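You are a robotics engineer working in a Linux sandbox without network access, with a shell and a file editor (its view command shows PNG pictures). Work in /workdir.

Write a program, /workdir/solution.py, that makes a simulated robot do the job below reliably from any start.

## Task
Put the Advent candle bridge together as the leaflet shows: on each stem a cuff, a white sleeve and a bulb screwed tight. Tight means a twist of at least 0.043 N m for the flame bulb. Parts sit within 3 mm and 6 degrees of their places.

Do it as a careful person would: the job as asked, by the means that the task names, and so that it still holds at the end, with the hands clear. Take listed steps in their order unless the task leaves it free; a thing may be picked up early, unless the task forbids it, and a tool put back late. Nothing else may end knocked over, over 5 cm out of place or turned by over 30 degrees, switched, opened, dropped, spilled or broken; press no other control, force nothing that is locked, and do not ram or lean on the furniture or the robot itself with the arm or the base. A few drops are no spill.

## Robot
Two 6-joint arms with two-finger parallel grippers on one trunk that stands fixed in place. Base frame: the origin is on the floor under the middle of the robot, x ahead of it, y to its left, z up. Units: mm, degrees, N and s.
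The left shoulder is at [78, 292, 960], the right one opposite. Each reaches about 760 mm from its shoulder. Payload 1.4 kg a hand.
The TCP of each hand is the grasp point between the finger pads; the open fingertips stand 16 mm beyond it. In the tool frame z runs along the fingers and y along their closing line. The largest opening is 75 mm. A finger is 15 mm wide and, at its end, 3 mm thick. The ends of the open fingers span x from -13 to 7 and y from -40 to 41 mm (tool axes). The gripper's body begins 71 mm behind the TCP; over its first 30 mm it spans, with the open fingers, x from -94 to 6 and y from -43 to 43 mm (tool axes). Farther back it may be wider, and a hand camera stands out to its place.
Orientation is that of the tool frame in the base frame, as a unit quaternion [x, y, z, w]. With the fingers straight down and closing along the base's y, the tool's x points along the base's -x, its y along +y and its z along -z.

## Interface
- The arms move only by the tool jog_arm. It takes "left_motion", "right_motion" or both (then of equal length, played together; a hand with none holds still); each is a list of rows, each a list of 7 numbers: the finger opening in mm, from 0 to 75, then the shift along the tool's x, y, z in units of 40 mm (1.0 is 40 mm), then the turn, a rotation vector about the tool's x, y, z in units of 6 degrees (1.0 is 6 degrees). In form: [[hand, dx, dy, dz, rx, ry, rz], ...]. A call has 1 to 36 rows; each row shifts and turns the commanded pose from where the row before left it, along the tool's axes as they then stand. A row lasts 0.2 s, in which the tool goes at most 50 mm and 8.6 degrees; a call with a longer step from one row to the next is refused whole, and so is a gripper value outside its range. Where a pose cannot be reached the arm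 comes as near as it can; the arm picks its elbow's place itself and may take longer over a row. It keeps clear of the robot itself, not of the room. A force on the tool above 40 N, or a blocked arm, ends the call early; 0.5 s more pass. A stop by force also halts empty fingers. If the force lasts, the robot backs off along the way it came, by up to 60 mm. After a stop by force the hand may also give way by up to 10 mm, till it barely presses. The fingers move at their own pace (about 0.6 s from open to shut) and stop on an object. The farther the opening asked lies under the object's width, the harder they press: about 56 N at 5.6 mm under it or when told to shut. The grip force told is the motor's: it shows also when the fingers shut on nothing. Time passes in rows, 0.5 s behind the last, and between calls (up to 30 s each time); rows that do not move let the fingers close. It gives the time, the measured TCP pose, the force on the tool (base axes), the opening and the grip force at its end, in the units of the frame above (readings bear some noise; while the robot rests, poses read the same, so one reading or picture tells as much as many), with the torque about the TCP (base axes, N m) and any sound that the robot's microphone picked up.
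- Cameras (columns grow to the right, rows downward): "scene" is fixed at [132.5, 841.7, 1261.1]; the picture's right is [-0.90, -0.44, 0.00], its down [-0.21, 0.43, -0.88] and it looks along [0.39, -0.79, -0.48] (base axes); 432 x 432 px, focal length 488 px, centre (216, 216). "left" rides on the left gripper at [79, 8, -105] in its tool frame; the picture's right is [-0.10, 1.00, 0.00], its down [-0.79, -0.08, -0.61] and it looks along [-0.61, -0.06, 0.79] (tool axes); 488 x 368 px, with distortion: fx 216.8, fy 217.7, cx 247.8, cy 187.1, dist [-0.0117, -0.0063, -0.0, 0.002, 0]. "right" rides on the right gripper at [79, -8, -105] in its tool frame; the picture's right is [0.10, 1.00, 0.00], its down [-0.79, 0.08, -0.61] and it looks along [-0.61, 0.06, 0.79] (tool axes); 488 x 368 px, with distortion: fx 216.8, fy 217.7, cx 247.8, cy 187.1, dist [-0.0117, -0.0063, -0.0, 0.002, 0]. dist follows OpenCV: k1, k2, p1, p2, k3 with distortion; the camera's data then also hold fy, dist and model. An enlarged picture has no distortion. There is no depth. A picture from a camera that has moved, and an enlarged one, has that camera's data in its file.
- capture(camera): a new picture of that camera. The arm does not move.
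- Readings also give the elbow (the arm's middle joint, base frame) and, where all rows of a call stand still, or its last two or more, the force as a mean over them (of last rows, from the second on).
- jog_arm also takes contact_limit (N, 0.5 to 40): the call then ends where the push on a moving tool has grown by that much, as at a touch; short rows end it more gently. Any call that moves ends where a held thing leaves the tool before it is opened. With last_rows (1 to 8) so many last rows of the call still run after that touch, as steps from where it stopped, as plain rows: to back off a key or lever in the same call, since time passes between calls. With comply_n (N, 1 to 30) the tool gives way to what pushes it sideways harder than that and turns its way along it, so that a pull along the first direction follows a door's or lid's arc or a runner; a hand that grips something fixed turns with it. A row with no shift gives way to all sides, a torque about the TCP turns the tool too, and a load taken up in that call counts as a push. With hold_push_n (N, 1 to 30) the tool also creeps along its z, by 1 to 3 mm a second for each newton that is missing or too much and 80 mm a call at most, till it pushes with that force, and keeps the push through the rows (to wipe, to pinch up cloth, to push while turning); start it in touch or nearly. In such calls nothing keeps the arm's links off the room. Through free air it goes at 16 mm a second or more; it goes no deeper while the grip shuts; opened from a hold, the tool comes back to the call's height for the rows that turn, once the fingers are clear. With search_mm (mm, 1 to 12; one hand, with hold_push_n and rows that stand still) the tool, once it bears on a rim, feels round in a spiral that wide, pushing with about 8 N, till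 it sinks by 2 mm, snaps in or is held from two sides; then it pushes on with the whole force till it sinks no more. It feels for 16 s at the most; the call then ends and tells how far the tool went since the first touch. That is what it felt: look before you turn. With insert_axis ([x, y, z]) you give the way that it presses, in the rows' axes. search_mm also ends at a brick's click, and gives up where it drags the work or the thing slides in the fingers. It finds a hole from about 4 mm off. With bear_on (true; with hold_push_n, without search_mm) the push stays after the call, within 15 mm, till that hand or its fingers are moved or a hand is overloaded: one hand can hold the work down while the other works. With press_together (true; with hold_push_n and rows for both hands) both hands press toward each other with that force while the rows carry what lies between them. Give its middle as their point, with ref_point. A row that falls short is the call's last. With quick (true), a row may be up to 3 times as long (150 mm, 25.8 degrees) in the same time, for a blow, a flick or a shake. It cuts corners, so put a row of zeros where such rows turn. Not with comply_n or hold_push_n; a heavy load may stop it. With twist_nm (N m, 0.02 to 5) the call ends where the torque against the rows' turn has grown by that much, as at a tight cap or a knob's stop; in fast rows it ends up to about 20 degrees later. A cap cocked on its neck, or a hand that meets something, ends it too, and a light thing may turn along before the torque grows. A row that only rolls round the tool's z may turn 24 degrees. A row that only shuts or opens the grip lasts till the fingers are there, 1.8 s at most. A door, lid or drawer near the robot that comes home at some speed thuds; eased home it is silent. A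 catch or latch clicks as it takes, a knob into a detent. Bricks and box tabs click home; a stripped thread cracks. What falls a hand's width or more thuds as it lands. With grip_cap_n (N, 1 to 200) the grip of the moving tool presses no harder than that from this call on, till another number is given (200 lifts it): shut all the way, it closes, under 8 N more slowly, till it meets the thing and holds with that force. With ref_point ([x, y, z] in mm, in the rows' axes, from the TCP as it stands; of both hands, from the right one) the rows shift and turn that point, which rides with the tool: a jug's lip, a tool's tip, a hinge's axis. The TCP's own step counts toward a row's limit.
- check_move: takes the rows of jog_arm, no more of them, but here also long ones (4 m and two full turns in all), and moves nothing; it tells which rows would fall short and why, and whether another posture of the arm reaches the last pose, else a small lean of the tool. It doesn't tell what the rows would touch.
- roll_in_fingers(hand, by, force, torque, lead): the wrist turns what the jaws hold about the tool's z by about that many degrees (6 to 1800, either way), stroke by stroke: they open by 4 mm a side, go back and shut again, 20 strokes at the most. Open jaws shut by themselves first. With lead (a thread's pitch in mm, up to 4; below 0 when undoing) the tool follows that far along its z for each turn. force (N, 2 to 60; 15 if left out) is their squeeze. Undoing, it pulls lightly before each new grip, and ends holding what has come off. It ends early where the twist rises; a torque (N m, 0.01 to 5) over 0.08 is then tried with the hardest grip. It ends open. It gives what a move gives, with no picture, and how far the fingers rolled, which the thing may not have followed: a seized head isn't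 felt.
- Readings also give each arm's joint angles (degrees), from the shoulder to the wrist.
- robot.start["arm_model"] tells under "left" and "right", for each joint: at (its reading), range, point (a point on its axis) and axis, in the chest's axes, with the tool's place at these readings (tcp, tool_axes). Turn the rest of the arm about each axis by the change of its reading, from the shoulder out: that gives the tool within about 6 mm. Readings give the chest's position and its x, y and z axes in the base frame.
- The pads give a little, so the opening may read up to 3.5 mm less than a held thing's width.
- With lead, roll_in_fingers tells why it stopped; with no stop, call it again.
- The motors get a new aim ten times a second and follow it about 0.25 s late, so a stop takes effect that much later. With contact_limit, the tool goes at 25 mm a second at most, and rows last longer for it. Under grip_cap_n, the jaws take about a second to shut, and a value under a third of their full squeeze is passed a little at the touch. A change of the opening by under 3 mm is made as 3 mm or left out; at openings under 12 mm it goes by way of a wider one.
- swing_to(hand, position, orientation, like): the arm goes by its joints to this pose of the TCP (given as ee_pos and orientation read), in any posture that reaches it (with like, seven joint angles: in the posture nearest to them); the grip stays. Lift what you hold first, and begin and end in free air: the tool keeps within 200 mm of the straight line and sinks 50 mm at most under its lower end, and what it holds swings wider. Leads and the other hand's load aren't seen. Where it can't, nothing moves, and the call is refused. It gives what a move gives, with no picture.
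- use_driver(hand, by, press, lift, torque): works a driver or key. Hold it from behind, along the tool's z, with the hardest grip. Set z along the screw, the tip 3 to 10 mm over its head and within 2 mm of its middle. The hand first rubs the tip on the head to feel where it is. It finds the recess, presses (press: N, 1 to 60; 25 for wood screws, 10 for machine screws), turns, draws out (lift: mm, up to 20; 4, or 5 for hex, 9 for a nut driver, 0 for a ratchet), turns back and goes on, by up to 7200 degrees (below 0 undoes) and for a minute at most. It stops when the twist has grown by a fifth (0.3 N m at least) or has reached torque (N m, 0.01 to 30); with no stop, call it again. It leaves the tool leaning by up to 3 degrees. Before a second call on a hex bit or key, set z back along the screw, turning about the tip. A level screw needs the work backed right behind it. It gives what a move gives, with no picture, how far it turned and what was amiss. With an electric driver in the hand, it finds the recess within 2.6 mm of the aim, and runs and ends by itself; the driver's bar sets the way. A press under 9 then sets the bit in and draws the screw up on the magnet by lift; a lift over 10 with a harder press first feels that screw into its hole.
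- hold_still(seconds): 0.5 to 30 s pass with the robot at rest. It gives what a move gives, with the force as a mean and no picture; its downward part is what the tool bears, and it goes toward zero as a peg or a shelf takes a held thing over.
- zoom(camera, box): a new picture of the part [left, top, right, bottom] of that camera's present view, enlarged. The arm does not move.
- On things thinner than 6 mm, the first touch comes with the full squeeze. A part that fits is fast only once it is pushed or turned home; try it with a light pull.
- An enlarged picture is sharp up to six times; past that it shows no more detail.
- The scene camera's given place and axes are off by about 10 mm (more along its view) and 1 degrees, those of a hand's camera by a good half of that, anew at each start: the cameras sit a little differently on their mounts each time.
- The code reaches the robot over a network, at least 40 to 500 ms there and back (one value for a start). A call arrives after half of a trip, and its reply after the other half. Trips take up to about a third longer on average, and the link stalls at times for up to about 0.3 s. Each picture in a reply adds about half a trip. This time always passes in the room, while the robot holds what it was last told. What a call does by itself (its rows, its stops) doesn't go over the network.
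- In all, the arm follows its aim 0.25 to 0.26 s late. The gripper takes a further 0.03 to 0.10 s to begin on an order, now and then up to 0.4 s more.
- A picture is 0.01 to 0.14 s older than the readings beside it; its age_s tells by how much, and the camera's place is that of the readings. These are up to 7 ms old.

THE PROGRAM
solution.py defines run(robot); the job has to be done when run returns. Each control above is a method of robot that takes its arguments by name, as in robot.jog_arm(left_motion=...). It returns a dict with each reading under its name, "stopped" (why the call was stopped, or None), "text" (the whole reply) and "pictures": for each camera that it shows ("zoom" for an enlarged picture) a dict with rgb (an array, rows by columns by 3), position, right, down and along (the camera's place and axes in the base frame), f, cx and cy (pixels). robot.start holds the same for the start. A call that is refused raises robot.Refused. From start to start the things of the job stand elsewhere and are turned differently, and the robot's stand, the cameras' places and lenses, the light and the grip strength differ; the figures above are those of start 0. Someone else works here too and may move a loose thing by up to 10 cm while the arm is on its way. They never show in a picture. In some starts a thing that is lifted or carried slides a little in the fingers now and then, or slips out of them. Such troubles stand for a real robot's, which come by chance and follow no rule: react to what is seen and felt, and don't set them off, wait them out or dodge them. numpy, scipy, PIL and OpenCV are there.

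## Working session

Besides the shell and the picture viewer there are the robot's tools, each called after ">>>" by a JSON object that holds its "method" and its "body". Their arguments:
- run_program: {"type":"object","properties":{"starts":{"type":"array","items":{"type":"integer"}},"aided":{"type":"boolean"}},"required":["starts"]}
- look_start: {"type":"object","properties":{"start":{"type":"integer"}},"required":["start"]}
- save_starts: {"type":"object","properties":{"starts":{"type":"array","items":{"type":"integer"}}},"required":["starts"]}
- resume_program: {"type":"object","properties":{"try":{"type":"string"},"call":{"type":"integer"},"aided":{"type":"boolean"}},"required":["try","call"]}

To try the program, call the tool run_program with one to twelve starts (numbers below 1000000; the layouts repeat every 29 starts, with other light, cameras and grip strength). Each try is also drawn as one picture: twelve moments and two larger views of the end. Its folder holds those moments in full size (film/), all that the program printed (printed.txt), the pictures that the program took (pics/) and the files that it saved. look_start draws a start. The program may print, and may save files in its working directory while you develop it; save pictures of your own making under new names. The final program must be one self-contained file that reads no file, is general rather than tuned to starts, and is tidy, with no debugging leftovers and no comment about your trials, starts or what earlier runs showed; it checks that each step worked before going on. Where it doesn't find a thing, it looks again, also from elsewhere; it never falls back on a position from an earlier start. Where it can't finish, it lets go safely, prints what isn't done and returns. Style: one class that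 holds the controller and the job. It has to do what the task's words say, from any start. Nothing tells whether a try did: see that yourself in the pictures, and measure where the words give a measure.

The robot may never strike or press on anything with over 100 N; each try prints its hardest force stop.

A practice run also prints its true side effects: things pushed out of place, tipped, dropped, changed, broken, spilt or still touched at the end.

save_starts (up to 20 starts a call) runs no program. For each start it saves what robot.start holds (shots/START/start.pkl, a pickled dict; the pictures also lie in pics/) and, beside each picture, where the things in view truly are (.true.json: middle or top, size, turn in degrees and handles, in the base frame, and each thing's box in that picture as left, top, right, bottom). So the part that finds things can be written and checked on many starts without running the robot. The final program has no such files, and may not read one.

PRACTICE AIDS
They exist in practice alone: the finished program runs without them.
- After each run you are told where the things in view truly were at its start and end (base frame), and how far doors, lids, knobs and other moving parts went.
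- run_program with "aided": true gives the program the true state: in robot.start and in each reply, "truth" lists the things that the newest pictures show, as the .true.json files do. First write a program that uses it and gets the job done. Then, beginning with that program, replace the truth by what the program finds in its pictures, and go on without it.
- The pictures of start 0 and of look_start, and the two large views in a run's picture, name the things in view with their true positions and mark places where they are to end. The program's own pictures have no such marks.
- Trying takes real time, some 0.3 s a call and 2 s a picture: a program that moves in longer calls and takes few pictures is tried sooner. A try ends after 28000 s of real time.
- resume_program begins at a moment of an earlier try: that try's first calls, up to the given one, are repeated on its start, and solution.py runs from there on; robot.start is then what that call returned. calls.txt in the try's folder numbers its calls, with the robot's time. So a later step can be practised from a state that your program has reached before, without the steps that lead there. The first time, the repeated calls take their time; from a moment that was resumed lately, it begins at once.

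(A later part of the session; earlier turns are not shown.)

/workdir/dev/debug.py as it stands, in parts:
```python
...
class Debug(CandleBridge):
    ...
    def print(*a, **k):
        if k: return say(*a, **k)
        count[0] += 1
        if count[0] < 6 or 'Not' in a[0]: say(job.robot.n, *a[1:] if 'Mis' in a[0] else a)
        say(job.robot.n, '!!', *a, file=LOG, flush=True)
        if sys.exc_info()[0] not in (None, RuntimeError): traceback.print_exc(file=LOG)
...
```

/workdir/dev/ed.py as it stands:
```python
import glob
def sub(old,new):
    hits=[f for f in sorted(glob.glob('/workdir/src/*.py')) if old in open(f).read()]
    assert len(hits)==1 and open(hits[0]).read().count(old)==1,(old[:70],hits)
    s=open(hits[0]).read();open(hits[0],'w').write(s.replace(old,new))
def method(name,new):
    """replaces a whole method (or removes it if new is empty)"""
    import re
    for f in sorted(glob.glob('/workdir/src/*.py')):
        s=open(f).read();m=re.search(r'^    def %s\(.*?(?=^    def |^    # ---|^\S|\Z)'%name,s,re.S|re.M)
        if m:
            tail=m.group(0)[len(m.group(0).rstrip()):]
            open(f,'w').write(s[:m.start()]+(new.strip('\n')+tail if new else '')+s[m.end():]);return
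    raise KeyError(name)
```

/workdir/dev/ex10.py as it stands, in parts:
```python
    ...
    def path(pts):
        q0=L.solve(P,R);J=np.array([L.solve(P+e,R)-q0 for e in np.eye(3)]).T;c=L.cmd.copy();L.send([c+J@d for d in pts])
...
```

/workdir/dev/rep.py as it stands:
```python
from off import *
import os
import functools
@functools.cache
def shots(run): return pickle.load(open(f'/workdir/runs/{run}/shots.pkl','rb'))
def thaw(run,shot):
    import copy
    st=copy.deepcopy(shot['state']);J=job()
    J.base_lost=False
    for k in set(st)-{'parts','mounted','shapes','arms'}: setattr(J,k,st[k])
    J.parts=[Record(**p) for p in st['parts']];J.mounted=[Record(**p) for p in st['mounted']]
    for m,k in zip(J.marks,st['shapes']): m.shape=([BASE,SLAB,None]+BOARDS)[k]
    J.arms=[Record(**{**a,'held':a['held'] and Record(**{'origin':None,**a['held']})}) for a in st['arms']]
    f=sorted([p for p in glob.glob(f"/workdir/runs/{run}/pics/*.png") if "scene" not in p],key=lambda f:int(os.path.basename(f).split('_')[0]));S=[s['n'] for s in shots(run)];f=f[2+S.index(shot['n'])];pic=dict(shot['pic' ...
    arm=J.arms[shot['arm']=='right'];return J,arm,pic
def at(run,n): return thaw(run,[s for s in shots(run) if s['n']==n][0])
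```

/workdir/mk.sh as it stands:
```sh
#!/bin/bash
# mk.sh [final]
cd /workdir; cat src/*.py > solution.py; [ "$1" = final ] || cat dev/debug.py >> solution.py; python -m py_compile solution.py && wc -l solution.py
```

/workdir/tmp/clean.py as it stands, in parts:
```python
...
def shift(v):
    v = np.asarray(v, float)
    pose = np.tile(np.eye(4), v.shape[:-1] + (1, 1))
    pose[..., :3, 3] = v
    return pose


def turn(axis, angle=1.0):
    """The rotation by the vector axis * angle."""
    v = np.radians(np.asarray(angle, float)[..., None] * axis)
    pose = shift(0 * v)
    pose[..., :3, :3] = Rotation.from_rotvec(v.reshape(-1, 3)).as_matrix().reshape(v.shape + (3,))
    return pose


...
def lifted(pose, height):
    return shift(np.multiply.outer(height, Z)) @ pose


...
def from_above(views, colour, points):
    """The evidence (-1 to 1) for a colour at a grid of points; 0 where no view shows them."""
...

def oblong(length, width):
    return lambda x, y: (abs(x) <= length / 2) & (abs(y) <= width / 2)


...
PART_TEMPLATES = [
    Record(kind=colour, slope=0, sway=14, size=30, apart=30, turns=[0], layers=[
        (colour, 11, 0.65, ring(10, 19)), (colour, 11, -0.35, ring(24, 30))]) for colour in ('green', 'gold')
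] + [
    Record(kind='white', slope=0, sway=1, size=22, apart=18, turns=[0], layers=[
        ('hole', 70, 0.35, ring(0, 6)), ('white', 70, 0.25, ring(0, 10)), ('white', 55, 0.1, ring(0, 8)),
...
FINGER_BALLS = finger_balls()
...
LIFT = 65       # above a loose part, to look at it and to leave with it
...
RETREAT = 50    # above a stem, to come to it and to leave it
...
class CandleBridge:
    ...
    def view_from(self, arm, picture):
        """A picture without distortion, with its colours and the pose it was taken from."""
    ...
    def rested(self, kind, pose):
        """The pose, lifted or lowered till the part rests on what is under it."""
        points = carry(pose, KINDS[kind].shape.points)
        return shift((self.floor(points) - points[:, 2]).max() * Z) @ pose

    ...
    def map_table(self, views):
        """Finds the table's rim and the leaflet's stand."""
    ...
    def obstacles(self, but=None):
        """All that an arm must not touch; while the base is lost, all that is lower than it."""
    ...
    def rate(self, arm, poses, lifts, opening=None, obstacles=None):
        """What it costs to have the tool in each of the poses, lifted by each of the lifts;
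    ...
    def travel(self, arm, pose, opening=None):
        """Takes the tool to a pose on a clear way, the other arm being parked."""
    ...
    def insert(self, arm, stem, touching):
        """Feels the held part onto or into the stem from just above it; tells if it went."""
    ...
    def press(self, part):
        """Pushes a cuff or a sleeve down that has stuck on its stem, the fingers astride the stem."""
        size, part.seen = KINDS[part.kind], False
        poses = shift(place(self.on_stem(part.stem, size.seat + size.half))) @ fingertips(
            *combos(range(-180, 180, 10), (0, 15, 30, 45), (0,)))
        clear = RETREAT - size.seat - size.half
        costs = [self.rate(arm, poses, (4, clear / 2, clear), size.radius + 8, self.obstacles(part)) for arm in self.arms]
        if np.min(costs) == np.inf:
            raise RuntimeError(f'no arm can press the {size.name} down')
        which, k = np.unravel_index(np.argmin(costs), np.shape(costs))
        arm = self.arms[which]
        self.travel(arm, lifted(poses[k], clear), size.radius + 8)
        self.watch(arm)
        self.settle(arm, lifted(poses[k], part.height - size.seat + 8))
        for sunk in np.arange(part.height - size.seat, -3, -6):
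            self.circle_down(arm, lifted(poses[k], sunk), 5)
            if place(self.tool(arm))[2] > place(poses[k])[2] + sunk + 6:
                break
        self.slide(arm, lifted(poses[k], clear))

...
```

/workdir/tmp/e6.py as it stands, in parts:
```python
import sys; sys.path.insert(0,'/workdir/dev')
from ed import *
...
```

```bash
cd /workdir && cat src/*.py > tmp/clean.py && python dev/lint.py tmp/clean.py | grep -v "unused local" ; grep -n '.\{121,\}' src/*.py; cat src/g_see.py
```

```text
unused globals {'_', 'side', 'finger', 'STEM_LENGTH'}
unknown attrs set() unused set()
long [990, 1015, 1019, 1021, 1022, 1055, 1242, 1285, 1724]
src/g_see.py:183:            guesses = [(score, self.rested(kind, shift(point) @ turn(Z, angle) @ turn(Y, template.slope)), template.sway)
src/g_see.py:208:        top = cv2.morphologyEx((from_above(views, 'table', points) > 0.3).astype(np.uint8), cv2.MORPH_OPEN, np.ones((5, 5)))
src/g_see.py:212:            self.rim = ConvexHull(points[np.isin(labels, 1 + np.flatnonzero(sizes > 0.1 * sizes.max()))][:, :2]).equations
src/g_see.py:214:        paper = cv2.morphologyEx(cv2.morphologyEx(paper, cv2.MORPH_OPEN, np.ones((3, 3))), cv2.MORPH_CLOSE, np.ones((9, 9)))
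src/g_see.py:215:        count, labels, stats, _ = cv2.connectedComponentsWithStats(cv2.morphologyEx(paper, cv2.MORPH_OPEN, np.ones((17, 17))))
src/h_plan.py:18:        groups += [(poses[6] @ shift(np.multiply.outer(side * np.asarray(opening) / 2, Y)), FINGER_BALLS * [1, side, 1, 1])
src/h_plan.py:205:        cost = np.maximum(*(self.rate(arm, poses, (0,), opening, obstacles) for opening in (16, 32))).reshape(len(leans), -1)
src/h_plan.py:248:                        + self.rate(arm, path[-1] @ grips, (0, LIFT), 45, obstacles) for arm, start in zip(self.arms, starts)]
src/k_job.py:150:        costs = [self.rate(arm, poses, (4, clear / 2, clear), size.radius + 8, self.obstacles(part)) for arm in self.arms]
    # -------------------------------------------------------------- seeing

    def view_from(self, arm, picture):
        """A picture without distortion, with its colours and the pose it was taken from."""
        rgb = picture['rgb'].astype(np.float32)
        centre = np.array([picture['cx'], picture['cy']]) - 0.5
        if 'dist' in picture:
            true, ideal = (np.array([[picture['f'], 0, centre[0]], [0, fy, centre[1]], [0, 0, 1]])
                           for fy in (picture['fy'], picture['f']))
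            maps = cv2.initUndistortRectifyMap(true, np.array(picture['dist']), None, ideal,
                                               rgb.shape[1::-1], cv2.CV_32F)
            rgb = cv2.remap(rgb, *maps, cv2.INTER_CUBIC, borderMode=cv2.BORDER_REPLICATE).clip(0, 255)
        read = shift(picture['position'])
        read[:3, :3] = Rotation.from_matrix(np.array([picture[k] for k in ('right', 'down', 'along')]).T).as_matrix()
        view = Record(arm=arm, q=self.joints(arm), rgb=rgb, f=picture['f'], centre=centre, colours=colour_maps(rgb),
                      lens=inverse(arm.mount @ links(self.readings(arm))[6]) @ read,
                      told=(0, 0), located=False, misfits=[],
                      hand=[(body, shift(side * self.reply[arm.name + '_opening'] / 2 * Y))
                            for body, side in zip(FINGERS, (-1, 1))] + [(GRIPPER, np.eye(4))])
        if arm.held:
            view.hand.append((KINDS[arm.held.kind].shape, arm.held.grip))
        self.settle_view(view, twist(arm.stray))
        return view

    def settle_view(self, view, stray):
        """Notes the poses of the tool and the camera, and which pixels the hand leaves free."""
        lens = self.lens(view, self.mean)
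        view.tool = self.arm_poses(view.arm, view.q)[6] @ nudge(stray)
        view.camera = view.tool @ lens
        hand = [(body, inverse(lens) @ pose) for body, pose in view.hand]
        view.free = (~cover(view, hand, round(view.f / 70))).astype(np.float32)

    def locate(self, view, marks=None, fingers=False):
        """Matches the base and the boards in a view, and learns from it if they fit.

        Tells whether they do, and notes those that don't. What the view told before is taken back."""
        marks = [mark for mark in self.marks if mark.shape] if marks is None else marks
        bodies = [(mark, mark.shape, np.eye(4)) for mark in marks] + [
            (self.base, KINDS[part.kind].shape, lifted(shift(STEM_TOPS[part.stem]), part.height))
            for part in self.mounted if marks]
        wanted = range(2) if fingers else range(len(bodies))

        def scenes(x):
            from_tool = inverse(self.lens(view, x))
            from_world = from_tool @ inverse(self.arm_poses(view.arm, view.q, x)[6] @ nudge(x[:, -6:]))
            return [(view, [(body, from_world @ on_table(x[:, mark.slots]) @ pose) for mark, body, pose in bodies]
                     + [(body, from_tool @ pose) for body, pose in view.hand], wanted)]

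        rest = self.information - view.told[0]
        mean = np.linalg.solve(rest, self.information @ self.mean - view.told[1])
        fits = []
        for scale in (1, 5):    # in a posture that is new, the hand may be far off
            prior = block_diag(rest, np.diag((scale * POSE_DOUBT) ** -2.0))
            x, gained, edges = fit(scenes, np.r_[self.mean, np.zeros(6)], np.r_[mean, np.zeros(6)], prior)
            fits.append((share_found(edges) - scale / 70, x, prior, gained, edges))
            if share_found(edges) > 0.78:
                break
        _, x, prior, gained, view.edges = max(fits, key=first)
        groups = [(mark, [edge for edge, body in zip(view.edges, bodies) if body[0] is mark]) for mark in marks]
        view.misfits = [mark for mark, edges in groups
                        if sum(edge.amount for edge in edges) > 60 and share_found(edges) < 0.45]
        view.located = share_found(view.edges) > 0.55 and not view.misfits
        if view.located:
            self.mean, self.information = x[:-6], np.linalg.inv(np.linalg.inv(prior + gained)[:-6, :-6])
            view.told = (self.information - rest, self.information @ self.mean - rest @ mean)
        for part in self.mounted:
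            part.pose = self.on_stem(part.stem, part.height)
        self.settle_view(view, x[-6:] * view.located)
        return view.located

    def find_base(self, view):
        """Looks for the base in one view, however wrong the camera's pose may still be."""
        score, point, angle = match([view], ground((200, 700, -560, 560)), BASE_TEMPLATE, 1)[0]
        if score < 0.5:
            return False
        saved, before = (self.mean.copy(), self.information, self.base.shape), self.mean[self.base.slots][2]
        self.base.shape = BASE
        self.loosen(self.base, 40, [*point[:2], before + wrap(angle - before, 180)])
        if self.locate(view, [self.base]):
            self.base_lost = False
        else:
            self.mean, self.information, self.base.shape = saved
        return view.located

    def find_boards(self, views):
        """Looks for the boards that are not known yet, at first as bare slabs."""
        for score, point, angle in match(views, ground(WORKTOP), BOARD_TEMPLATE, 2):
            unknown = [mark for mark in self.boards if not mark.shape]
            if score > 0.35 and unknown and all(norm(place(self.pose_of(mark)) - point) > 200
                                                for mark in besides(self.boards, *unknown)):
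                edges, spot = self.fit_spot(views, SLAB, np.r_[point[:2], angle], 6)
                if share_found(edges) > 0.45:
                    unknown[0].shape = SLAB
                    self.loosen(unknown[0], 5, spot)

    def tell_boards(self, views):
        """Decides which holders and pegs each bare slab has."""
        for mark in self.boards:
            if mark.shape is SLAB:
                mark.shape = max(BOARDS, key=lambda body: share_found(
                    self.fit_spot(views, body, self.mean[mark.slots], 0.3)[0]))

    def fit_spot(self, views, body, spot, doubt):
        """Fits a thing that stands on the table to located views: its edges and its spot."""
        def scenes(x):
            return [(view, [(body, inverse(view.camera) @ on_table(x))] + self.in_the_way(view), [0]) for view in views]

        spot, _, edges = fit(scenes, spot, spot, np.diag([1, 1, 6.0]) / doubt ** 2)
        return edges, spot

    def in_the_way(self, view, base=BASE, but=None):
        """The hand, the base and the parts on it, in the camera's frame."""
        bodies = [(body, view.tool @ pose) for body, pose in view.hand if body is not but]
        bodies += [(base, self.pose_of(self.base))]
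        bodies += [(KINDS[part.kind].shape, part.pose) for part in besides(self.mounted, but)]
        return [(body, inverse(view.camera) @ pose) for body, pose in bodies]

    def floor(self, points):
        """The height of the table, the board or the base's step under the points."""
        height = np.full(points.shape[:-1], TABLE)
        for mark in [mark for mark in self.marks if mark.shape]:
            local = abs(carry(inverse(self.pose_of(mark)), points)[..., :2])
            for corner in [solid.corners.max(0) for solid in mark.shape.solids if len(solid.corners) == 8]:
                height[(local < corner[:2] - 0.7).all(-1)] = TABLE + corner[2]
        return height

    def rested(self, kind, pose):
        """The pose, lifted or lowered till the part rests on what is under it."""
        points = carry(pose, KINDS[kind].shape.points)
        return shift((self.floor(points) - points[:, 2]).max() * Z) @ pose

    def fit_part(self, views, kind, pose, sway):
        """Fits a loose part that rests near the pose, its axis within about sway degrees."""
        body = KINDS[kind].shape
        near = [(KINDS[part.kind].shape, part.pose) for part in self.parts
                if 15 < norm(place(part.pose) - place(pose)) < 120]
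        hiding = [self.in_the_way(view) + [(other, inverse(view.camera) @ at) for other, at in near] for view in views]

        def scenes(x):
            return [(view, [(body, inverse(view.camera) @ stirred(pose, x))] + others, [0])
                    for view, others in zip(views, hiding)]

        for spread in ([3, 3, 2, sway, sway], [2, 2, 0.6, sway / 2, sway / 2]):
            pose = self.rested(kind, pose)
            x, _, edges = fit(scenes, np.zeros(5), np.zeros(5), np.diag(np.array(spread) ** -2.0), False)
            pose = stirred(pose, x)
        return Record(kind=kind, pose=along(place(pose), axis_of(pose)), edges=edges,
                      merit=merit(scenes(np.zeros((1, 5))), edges))

    def best_fit(self, views, kind, pose, sway):
        """Like fit_part, but a lying part that fits poorly is also tried slid, swung and reversed."""
        best = self.fit_part(views, kind, pose, sway)
        if slope(axis_of(pose)) > 45:
            reverse = turn(Z, 180) @ turn(Y, 2 * slope(axis_of(pose)))
            starts = [pose @ reverse @ shift(slide * Z) for slide in (0, 8)] if kind == 'bulb' else []
            starts += [pose @ shift(slide * Z) @ turn(X, swing) for slide, swing in product((-8, 8), (0, -14, 14))]
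            for start in starts:
                if 0.7 < best.merit < 1.9:
                    best = max(best, self.fit_part(views, kind, start, sway), key=lambda part: part.merit)
        return best

    def facing(self, views, point, count=4):
        """The views that show a point best."""
        def distance(view):
            seen = place(inverse(view.camera) @ shift(point))
            shown = sample(view.free, project(view, seen)[None, None], cv2.BORDER_CONSTANT)[0, 0] > 0.5
            return norm(seen) if shown else np.inf

        return [view for view in sorted(views, key=distance)[:count] if distance(view) < 600]

    def missing(self, kind):
        held = [arm.held for arm in self.arms if arm.held]
        return len(KINDS[kind].stems) - sum(part.kind == kind for part in self.parts + self.mounted + held)

    def find_parts(self, views, area=WORKTOP):
        """Looks for the loose parts that are still missing."""
        points = ground(area)
        points[..., 2] = self.floor(points)
        for kind in [kind for kind in KINDS if self.missing(kind)]:
            for view in views:
                known = [(KINDS[part.kind].shape, inverse(view.camera) @ part.pose) for part in self.parts]
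                view.free = (~cover(view, self.in_the_way(view, STEMS) + known, 1)).astype(np.float32)
            guesses = [(score, self.rested(kind, shift(point) @ turn(Z, angle) @ turn(Y, template.slope)), template.sway)
                       for template in PART_TEMPLATES if template.kind == kind
                       for score, point, angle in match(views, points, template, len(KINDS[kind].stems) + 3)]
            found = [(score, self.best_fit(near, kind, pose, sway)) for score, pose, sway in guesses
                     if score > 0.1 and self.vacant(kind, pose) and (near := self.facing(views, place(pose), 3))]
            needed = 1.6 - 0.1 * min(self.searches, 3)
            for score, part in sorted(found, key=lambda pair: -pair[1].merit):
                if part.merit + score / 2 > needed and self.missing(kind) and self.vacant(kind, part.pose):
                    self.parts.append(part)

    def vacant(self, kind, pose):
        """Whether a part in this pose would be on the table, apart from the leaflet and the known parts."""
        if self.inland(place(pose)) < -5 or distance([self.leaflet], place(pose)) < (20 if kind == 'white' else 8):
            return False

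        def core(kind, pose):
            steps = np.linspace(-1, 1, 15)[:, None] * max(KINDS[kind].half - KINDS[kind].radius, 0)
            return place(pose) + steps * axis_of(pose)

        return all(norm(core(kind, pose)[:, None] - core(part.kind, part.pose)).min()
                   > 0.65 * (KINDS[kind].radius + KINDS[part.kind].radius) for part in self.parts + self.mounted)

    def map_table(self, views):
        """Finds the table's rim and the leaflet's stand."""
        points = ground((160, 900, -800, 800))
        top = cv2.morphologyEx((from_above(views, 'table', points) > 0.3).astype(np.uint8), cv2.MORPH_OPEN, np.ones((5, 5)))
        count, labels, stats, _ = cv2.connectedComponentsWithStats(top)
        if count > 1:
            sizes = stats[1:, cv2.CC_STAT_AREA]
            self.rim = ConvexHull(points[np.isin(labels, 1 + np.flatnonzero(sizes > 0.1 * sizes.max()))][:, :2]).equations
        paper = ((from_above(views, 'white', points) > 0) & (points[..., 0] > 560)).astype(np.uint8)
        paper = cv2.morphologyEx(cv2.morphologyEx(paper, cv2.MORPH_OPEN, np.ones((3, 3))), cv2.MORPH_CLOSE, np.ones((9, 9)))
        count, labels, stats, _ = cv2.connectedComponentsWithStats(cv2.morphologyEx(paper, cv2.MORPH_OPEN, np.ones((17, 17))))
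        if count > 1:
            paper = labels == 1 + stats[1:, cv2.CC_STAT_AREA].argmax()
            columns = np.flatnonzero(paper.any(0))
            front = points[paper.argmax(0)[columns], columns]
            frames = turn(Z, np.arange(-40, 41))
            depth = carry(inverse(frames), front)[..., 0]
            depth -= np.percentile(depth, 15, axis=1)[:, None]
            best = (abs(depth) < 6).sum(1).argmax()
            ends = front[abs(depth[best]) < 6][[0, -1]]
            self.leaflet = stand(shift(ends.mean(0)) @ frames[best], max(norm(ends[1] - ends[0]) + 30, 380))

    def inland(self, points):
        """How far the points are inside the table's rim."""
        return -(points[..., :2] @ self.rim[:, :2].T + self.rim[:, 2]).max(-1)
```

```bash
cd /workdir && export OMP_NUM_THREADS=1 && cat > tmp/e7.py <<'E'
import sys; sys.path.insert(0,'/workdir/dev')
from ed import *
sub('''            guesses = [(score, self.rested(kind, shift(point) @ turn(Z, angle) @ turn(Y, template.slope)), template.sway)
                       for template in PART_TEMPLATES if template.kind == kind
''','''            guesses = [(score, self.rested(kind, shift(point) @ turn(Z, angle) @ turn(Y, template.slope)),
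                        template.sway) for template in PART_TEMPLATES if template.kind == kind
''')
sub('''        top = cv2.morphologyEx((from_above(views, 'table', points) > 0.3).astype(np.uint8), cv2.MORPH_OPEN, np.ones((5, 5)))
        count, labels, stats, _ = cv2.connectedComponentsWithStats(top)
        if count > 1:
            sizes = stats[1:, cv2.CC_STAT_AREA]
            self.rim = ConvexHull(points[np.isin(labels, 1 + np.flatnonzero(sizes > 0.1 * sizes.max()))][:, :2]).equations
        paper = ((from_above(views, 'white', points) > 0) & (points[..., 0] > 560)).astype(np.uint8)
        paper = cv2.morphologyEx(cv2.morphologyEx(paper, cv2.MORPH_OPEN, np.ones((3, 3))), cv2.MORPH_CLOSE, np.ones((9, 9)))
        count, labels, stats, _ = cv2.connectedComponentsWithStats(cv2.morphologyEx(paper, cv2.MORPH_OPEN, np.ones((17, 17))))
        if count > 1:
            paper = labels == 1 + stats[1:, cv2.CC_STAT_AREA].argmax()
''','''        top = patches(opened(from_above(views, 'table', points) > 0.3, 5), 0.1)
        if top.any():
            self.rim = ConvexHull(points[top][:, :2]).equations
        paper = opened((from_above(views, 'white', points) > 0) & (points[..., 0] > 560), 3)
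        paper = patches(opened(~opened(~paper, 9), 17), 1)
        if paper.any():
''')
sub('''def oblong(length, width):''','''def opened(mask, size):
    """The mask without what is narrower than that many cells."""
    return cv2.morphologyEx(mask.astype(np.uint8), cv2.MORPH_OPEN, np.ones((size, size))) > 0


def patches(mask, share):
    """The patches of a mask that have at least that share of the largest one's area."""
    _, labels, stats, _ = cv2.connectedComponentsWithStats(mask.astype(np.uint8))
    areas = np.r_[0, stats[1:, cv2.CC_STAT_AREA]]
    return mask & (areas >= share * areas.max())[labels]


def oblong(length, width):''')
sub('''        groups += [(poses[6] @ shift(np.multiply.outer(side * np.asarray(opening) / 2, Y)), FINGER_BALLS * [1, side, 1, 1])
                   for side in (-1, 1)]
''','''        aside = np.multiply.outer(np.asarray(opening) / 2, Y)
        groups += [(poses[6] @ shift(side * aside), FINGER_BALLS * [1, side, 1, 1]) for side in (-1, 1)]
''')
sub('''        cost = np.maximum(*(self.rate(arm, poses, (0,), opening, obstacles) for opening in (16, 32))).reshape(len(leans), -1)
        entry = self.rate(arm, poses, (15, 30, RETREAT), 32, obstacles).reshape(len(leans), -1)
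''','''        cost = np.maximum(*(self.rate(arm, poses, (0,), opening, obstacles) for opening in (16, 32)))
        entry = self.rate(arm, poses, (15, 30, RETREAT), 32, obstacles)
        cost, entry = np.reshape([cost, entry], (2, len(leans), -1))
''')
sub('''                        + self.rate(arm, path[-1] @ grips, (0, LIFT), 45, obstacles) for arm, start in zip(self.arms, starts)]
''','''                        + self.rate(arm, path[-1] @ grips, (0, LIFT), 45, obstacles)
                        for arm, start in zip(self.arms, starts)]
''')
sub('''        clear = RETREAT - size.seat - size.half
        costs = [self.rate(arm, poses, (4, clear / 2, clear), size.radius + 8, self.obstacles(part)) for arm in self.arms]
''','''        clear, opening = RETREAT - size.seat - size.half, size.radius + 8
        costs = [self.rate(arm, poses, (4, clear / 2, clear), opening, self.obstacles(part)) for arm in self.arms]
''')
sub("self.travel(arm, lifted(poses[k], clear), size.radius + 8)","self.travel(arm, lifted(poses[k], clear), opening)")
E
cat > dev/t9.py <<'E'
from rep import *
out=[]
for run in ('027_start65','027_start28','026_start4','026_start21'):
    S=[s for s in shots(run) if 'survey' in s['why'] and 'dist' in s['pic']]
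    J,_,_=thaw(run,[s for s in shots(run) if s['n']>S[-1]['n']][0]);V=[]
    for s in S:
        K,arm,pic=thaw(run,s);K.mean=J.mean;V.append(K.view_from(arm,pic))
    J.map_table(V);print(run,J.rim.shape,J.rim.sum().round(3),J.leaflet.centre,J.leaflet.half)
E
(cd dev; python t9.py); python tmp/e7.py; (cd dev; python t9.py); grep -n '.\{121,\}' src/*.py; cat src/*.py > tmp/clean.py && python dev/lint.py tmp/clean.py | grep -v "unused local"
```

```text
027_start65 (20, 3) -8381.832 [ 859.45 -262.01  850.89] [100.   227.29 160.  ]
027_start28 (14, 3) -3717.653 [873.45 114.01 850.89] [100.   225.29 160.  ]
026_start4 (14, 3) -4599.708 [827.07 160.3  850.89] [100. 235. 160.]
026_start21 (16, 3) -4907.772 [883.28  84.35 850.89] [100.   224.54 160.  ]
027_start65 (20, 3) -8381.832 [ 859.45 -262.01  850.89] [100.   227.29 160.  ]
027_start28 (14, 3) -3717.653 [873.45 114.01 850.89] [100.   225.29 160.  ]
026_start4 (14, 3) -4599.708 [827.07 160.3  850.89] [100. 235. 160.]
026_start21 (16, 3) -4907.772 [883.28  84.35 850.89] [100.   224.54 160.  ]
unused globals {'_', 'side', 'STEM_LENGTH', 'finger'}
unknown attrs set() unused set()
long []
```

```bash
cd /workdir && ./mk.sh && python -c "import ast;ast.parse(open('solution.py').read())"
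```

```text
1985 solution.py
```

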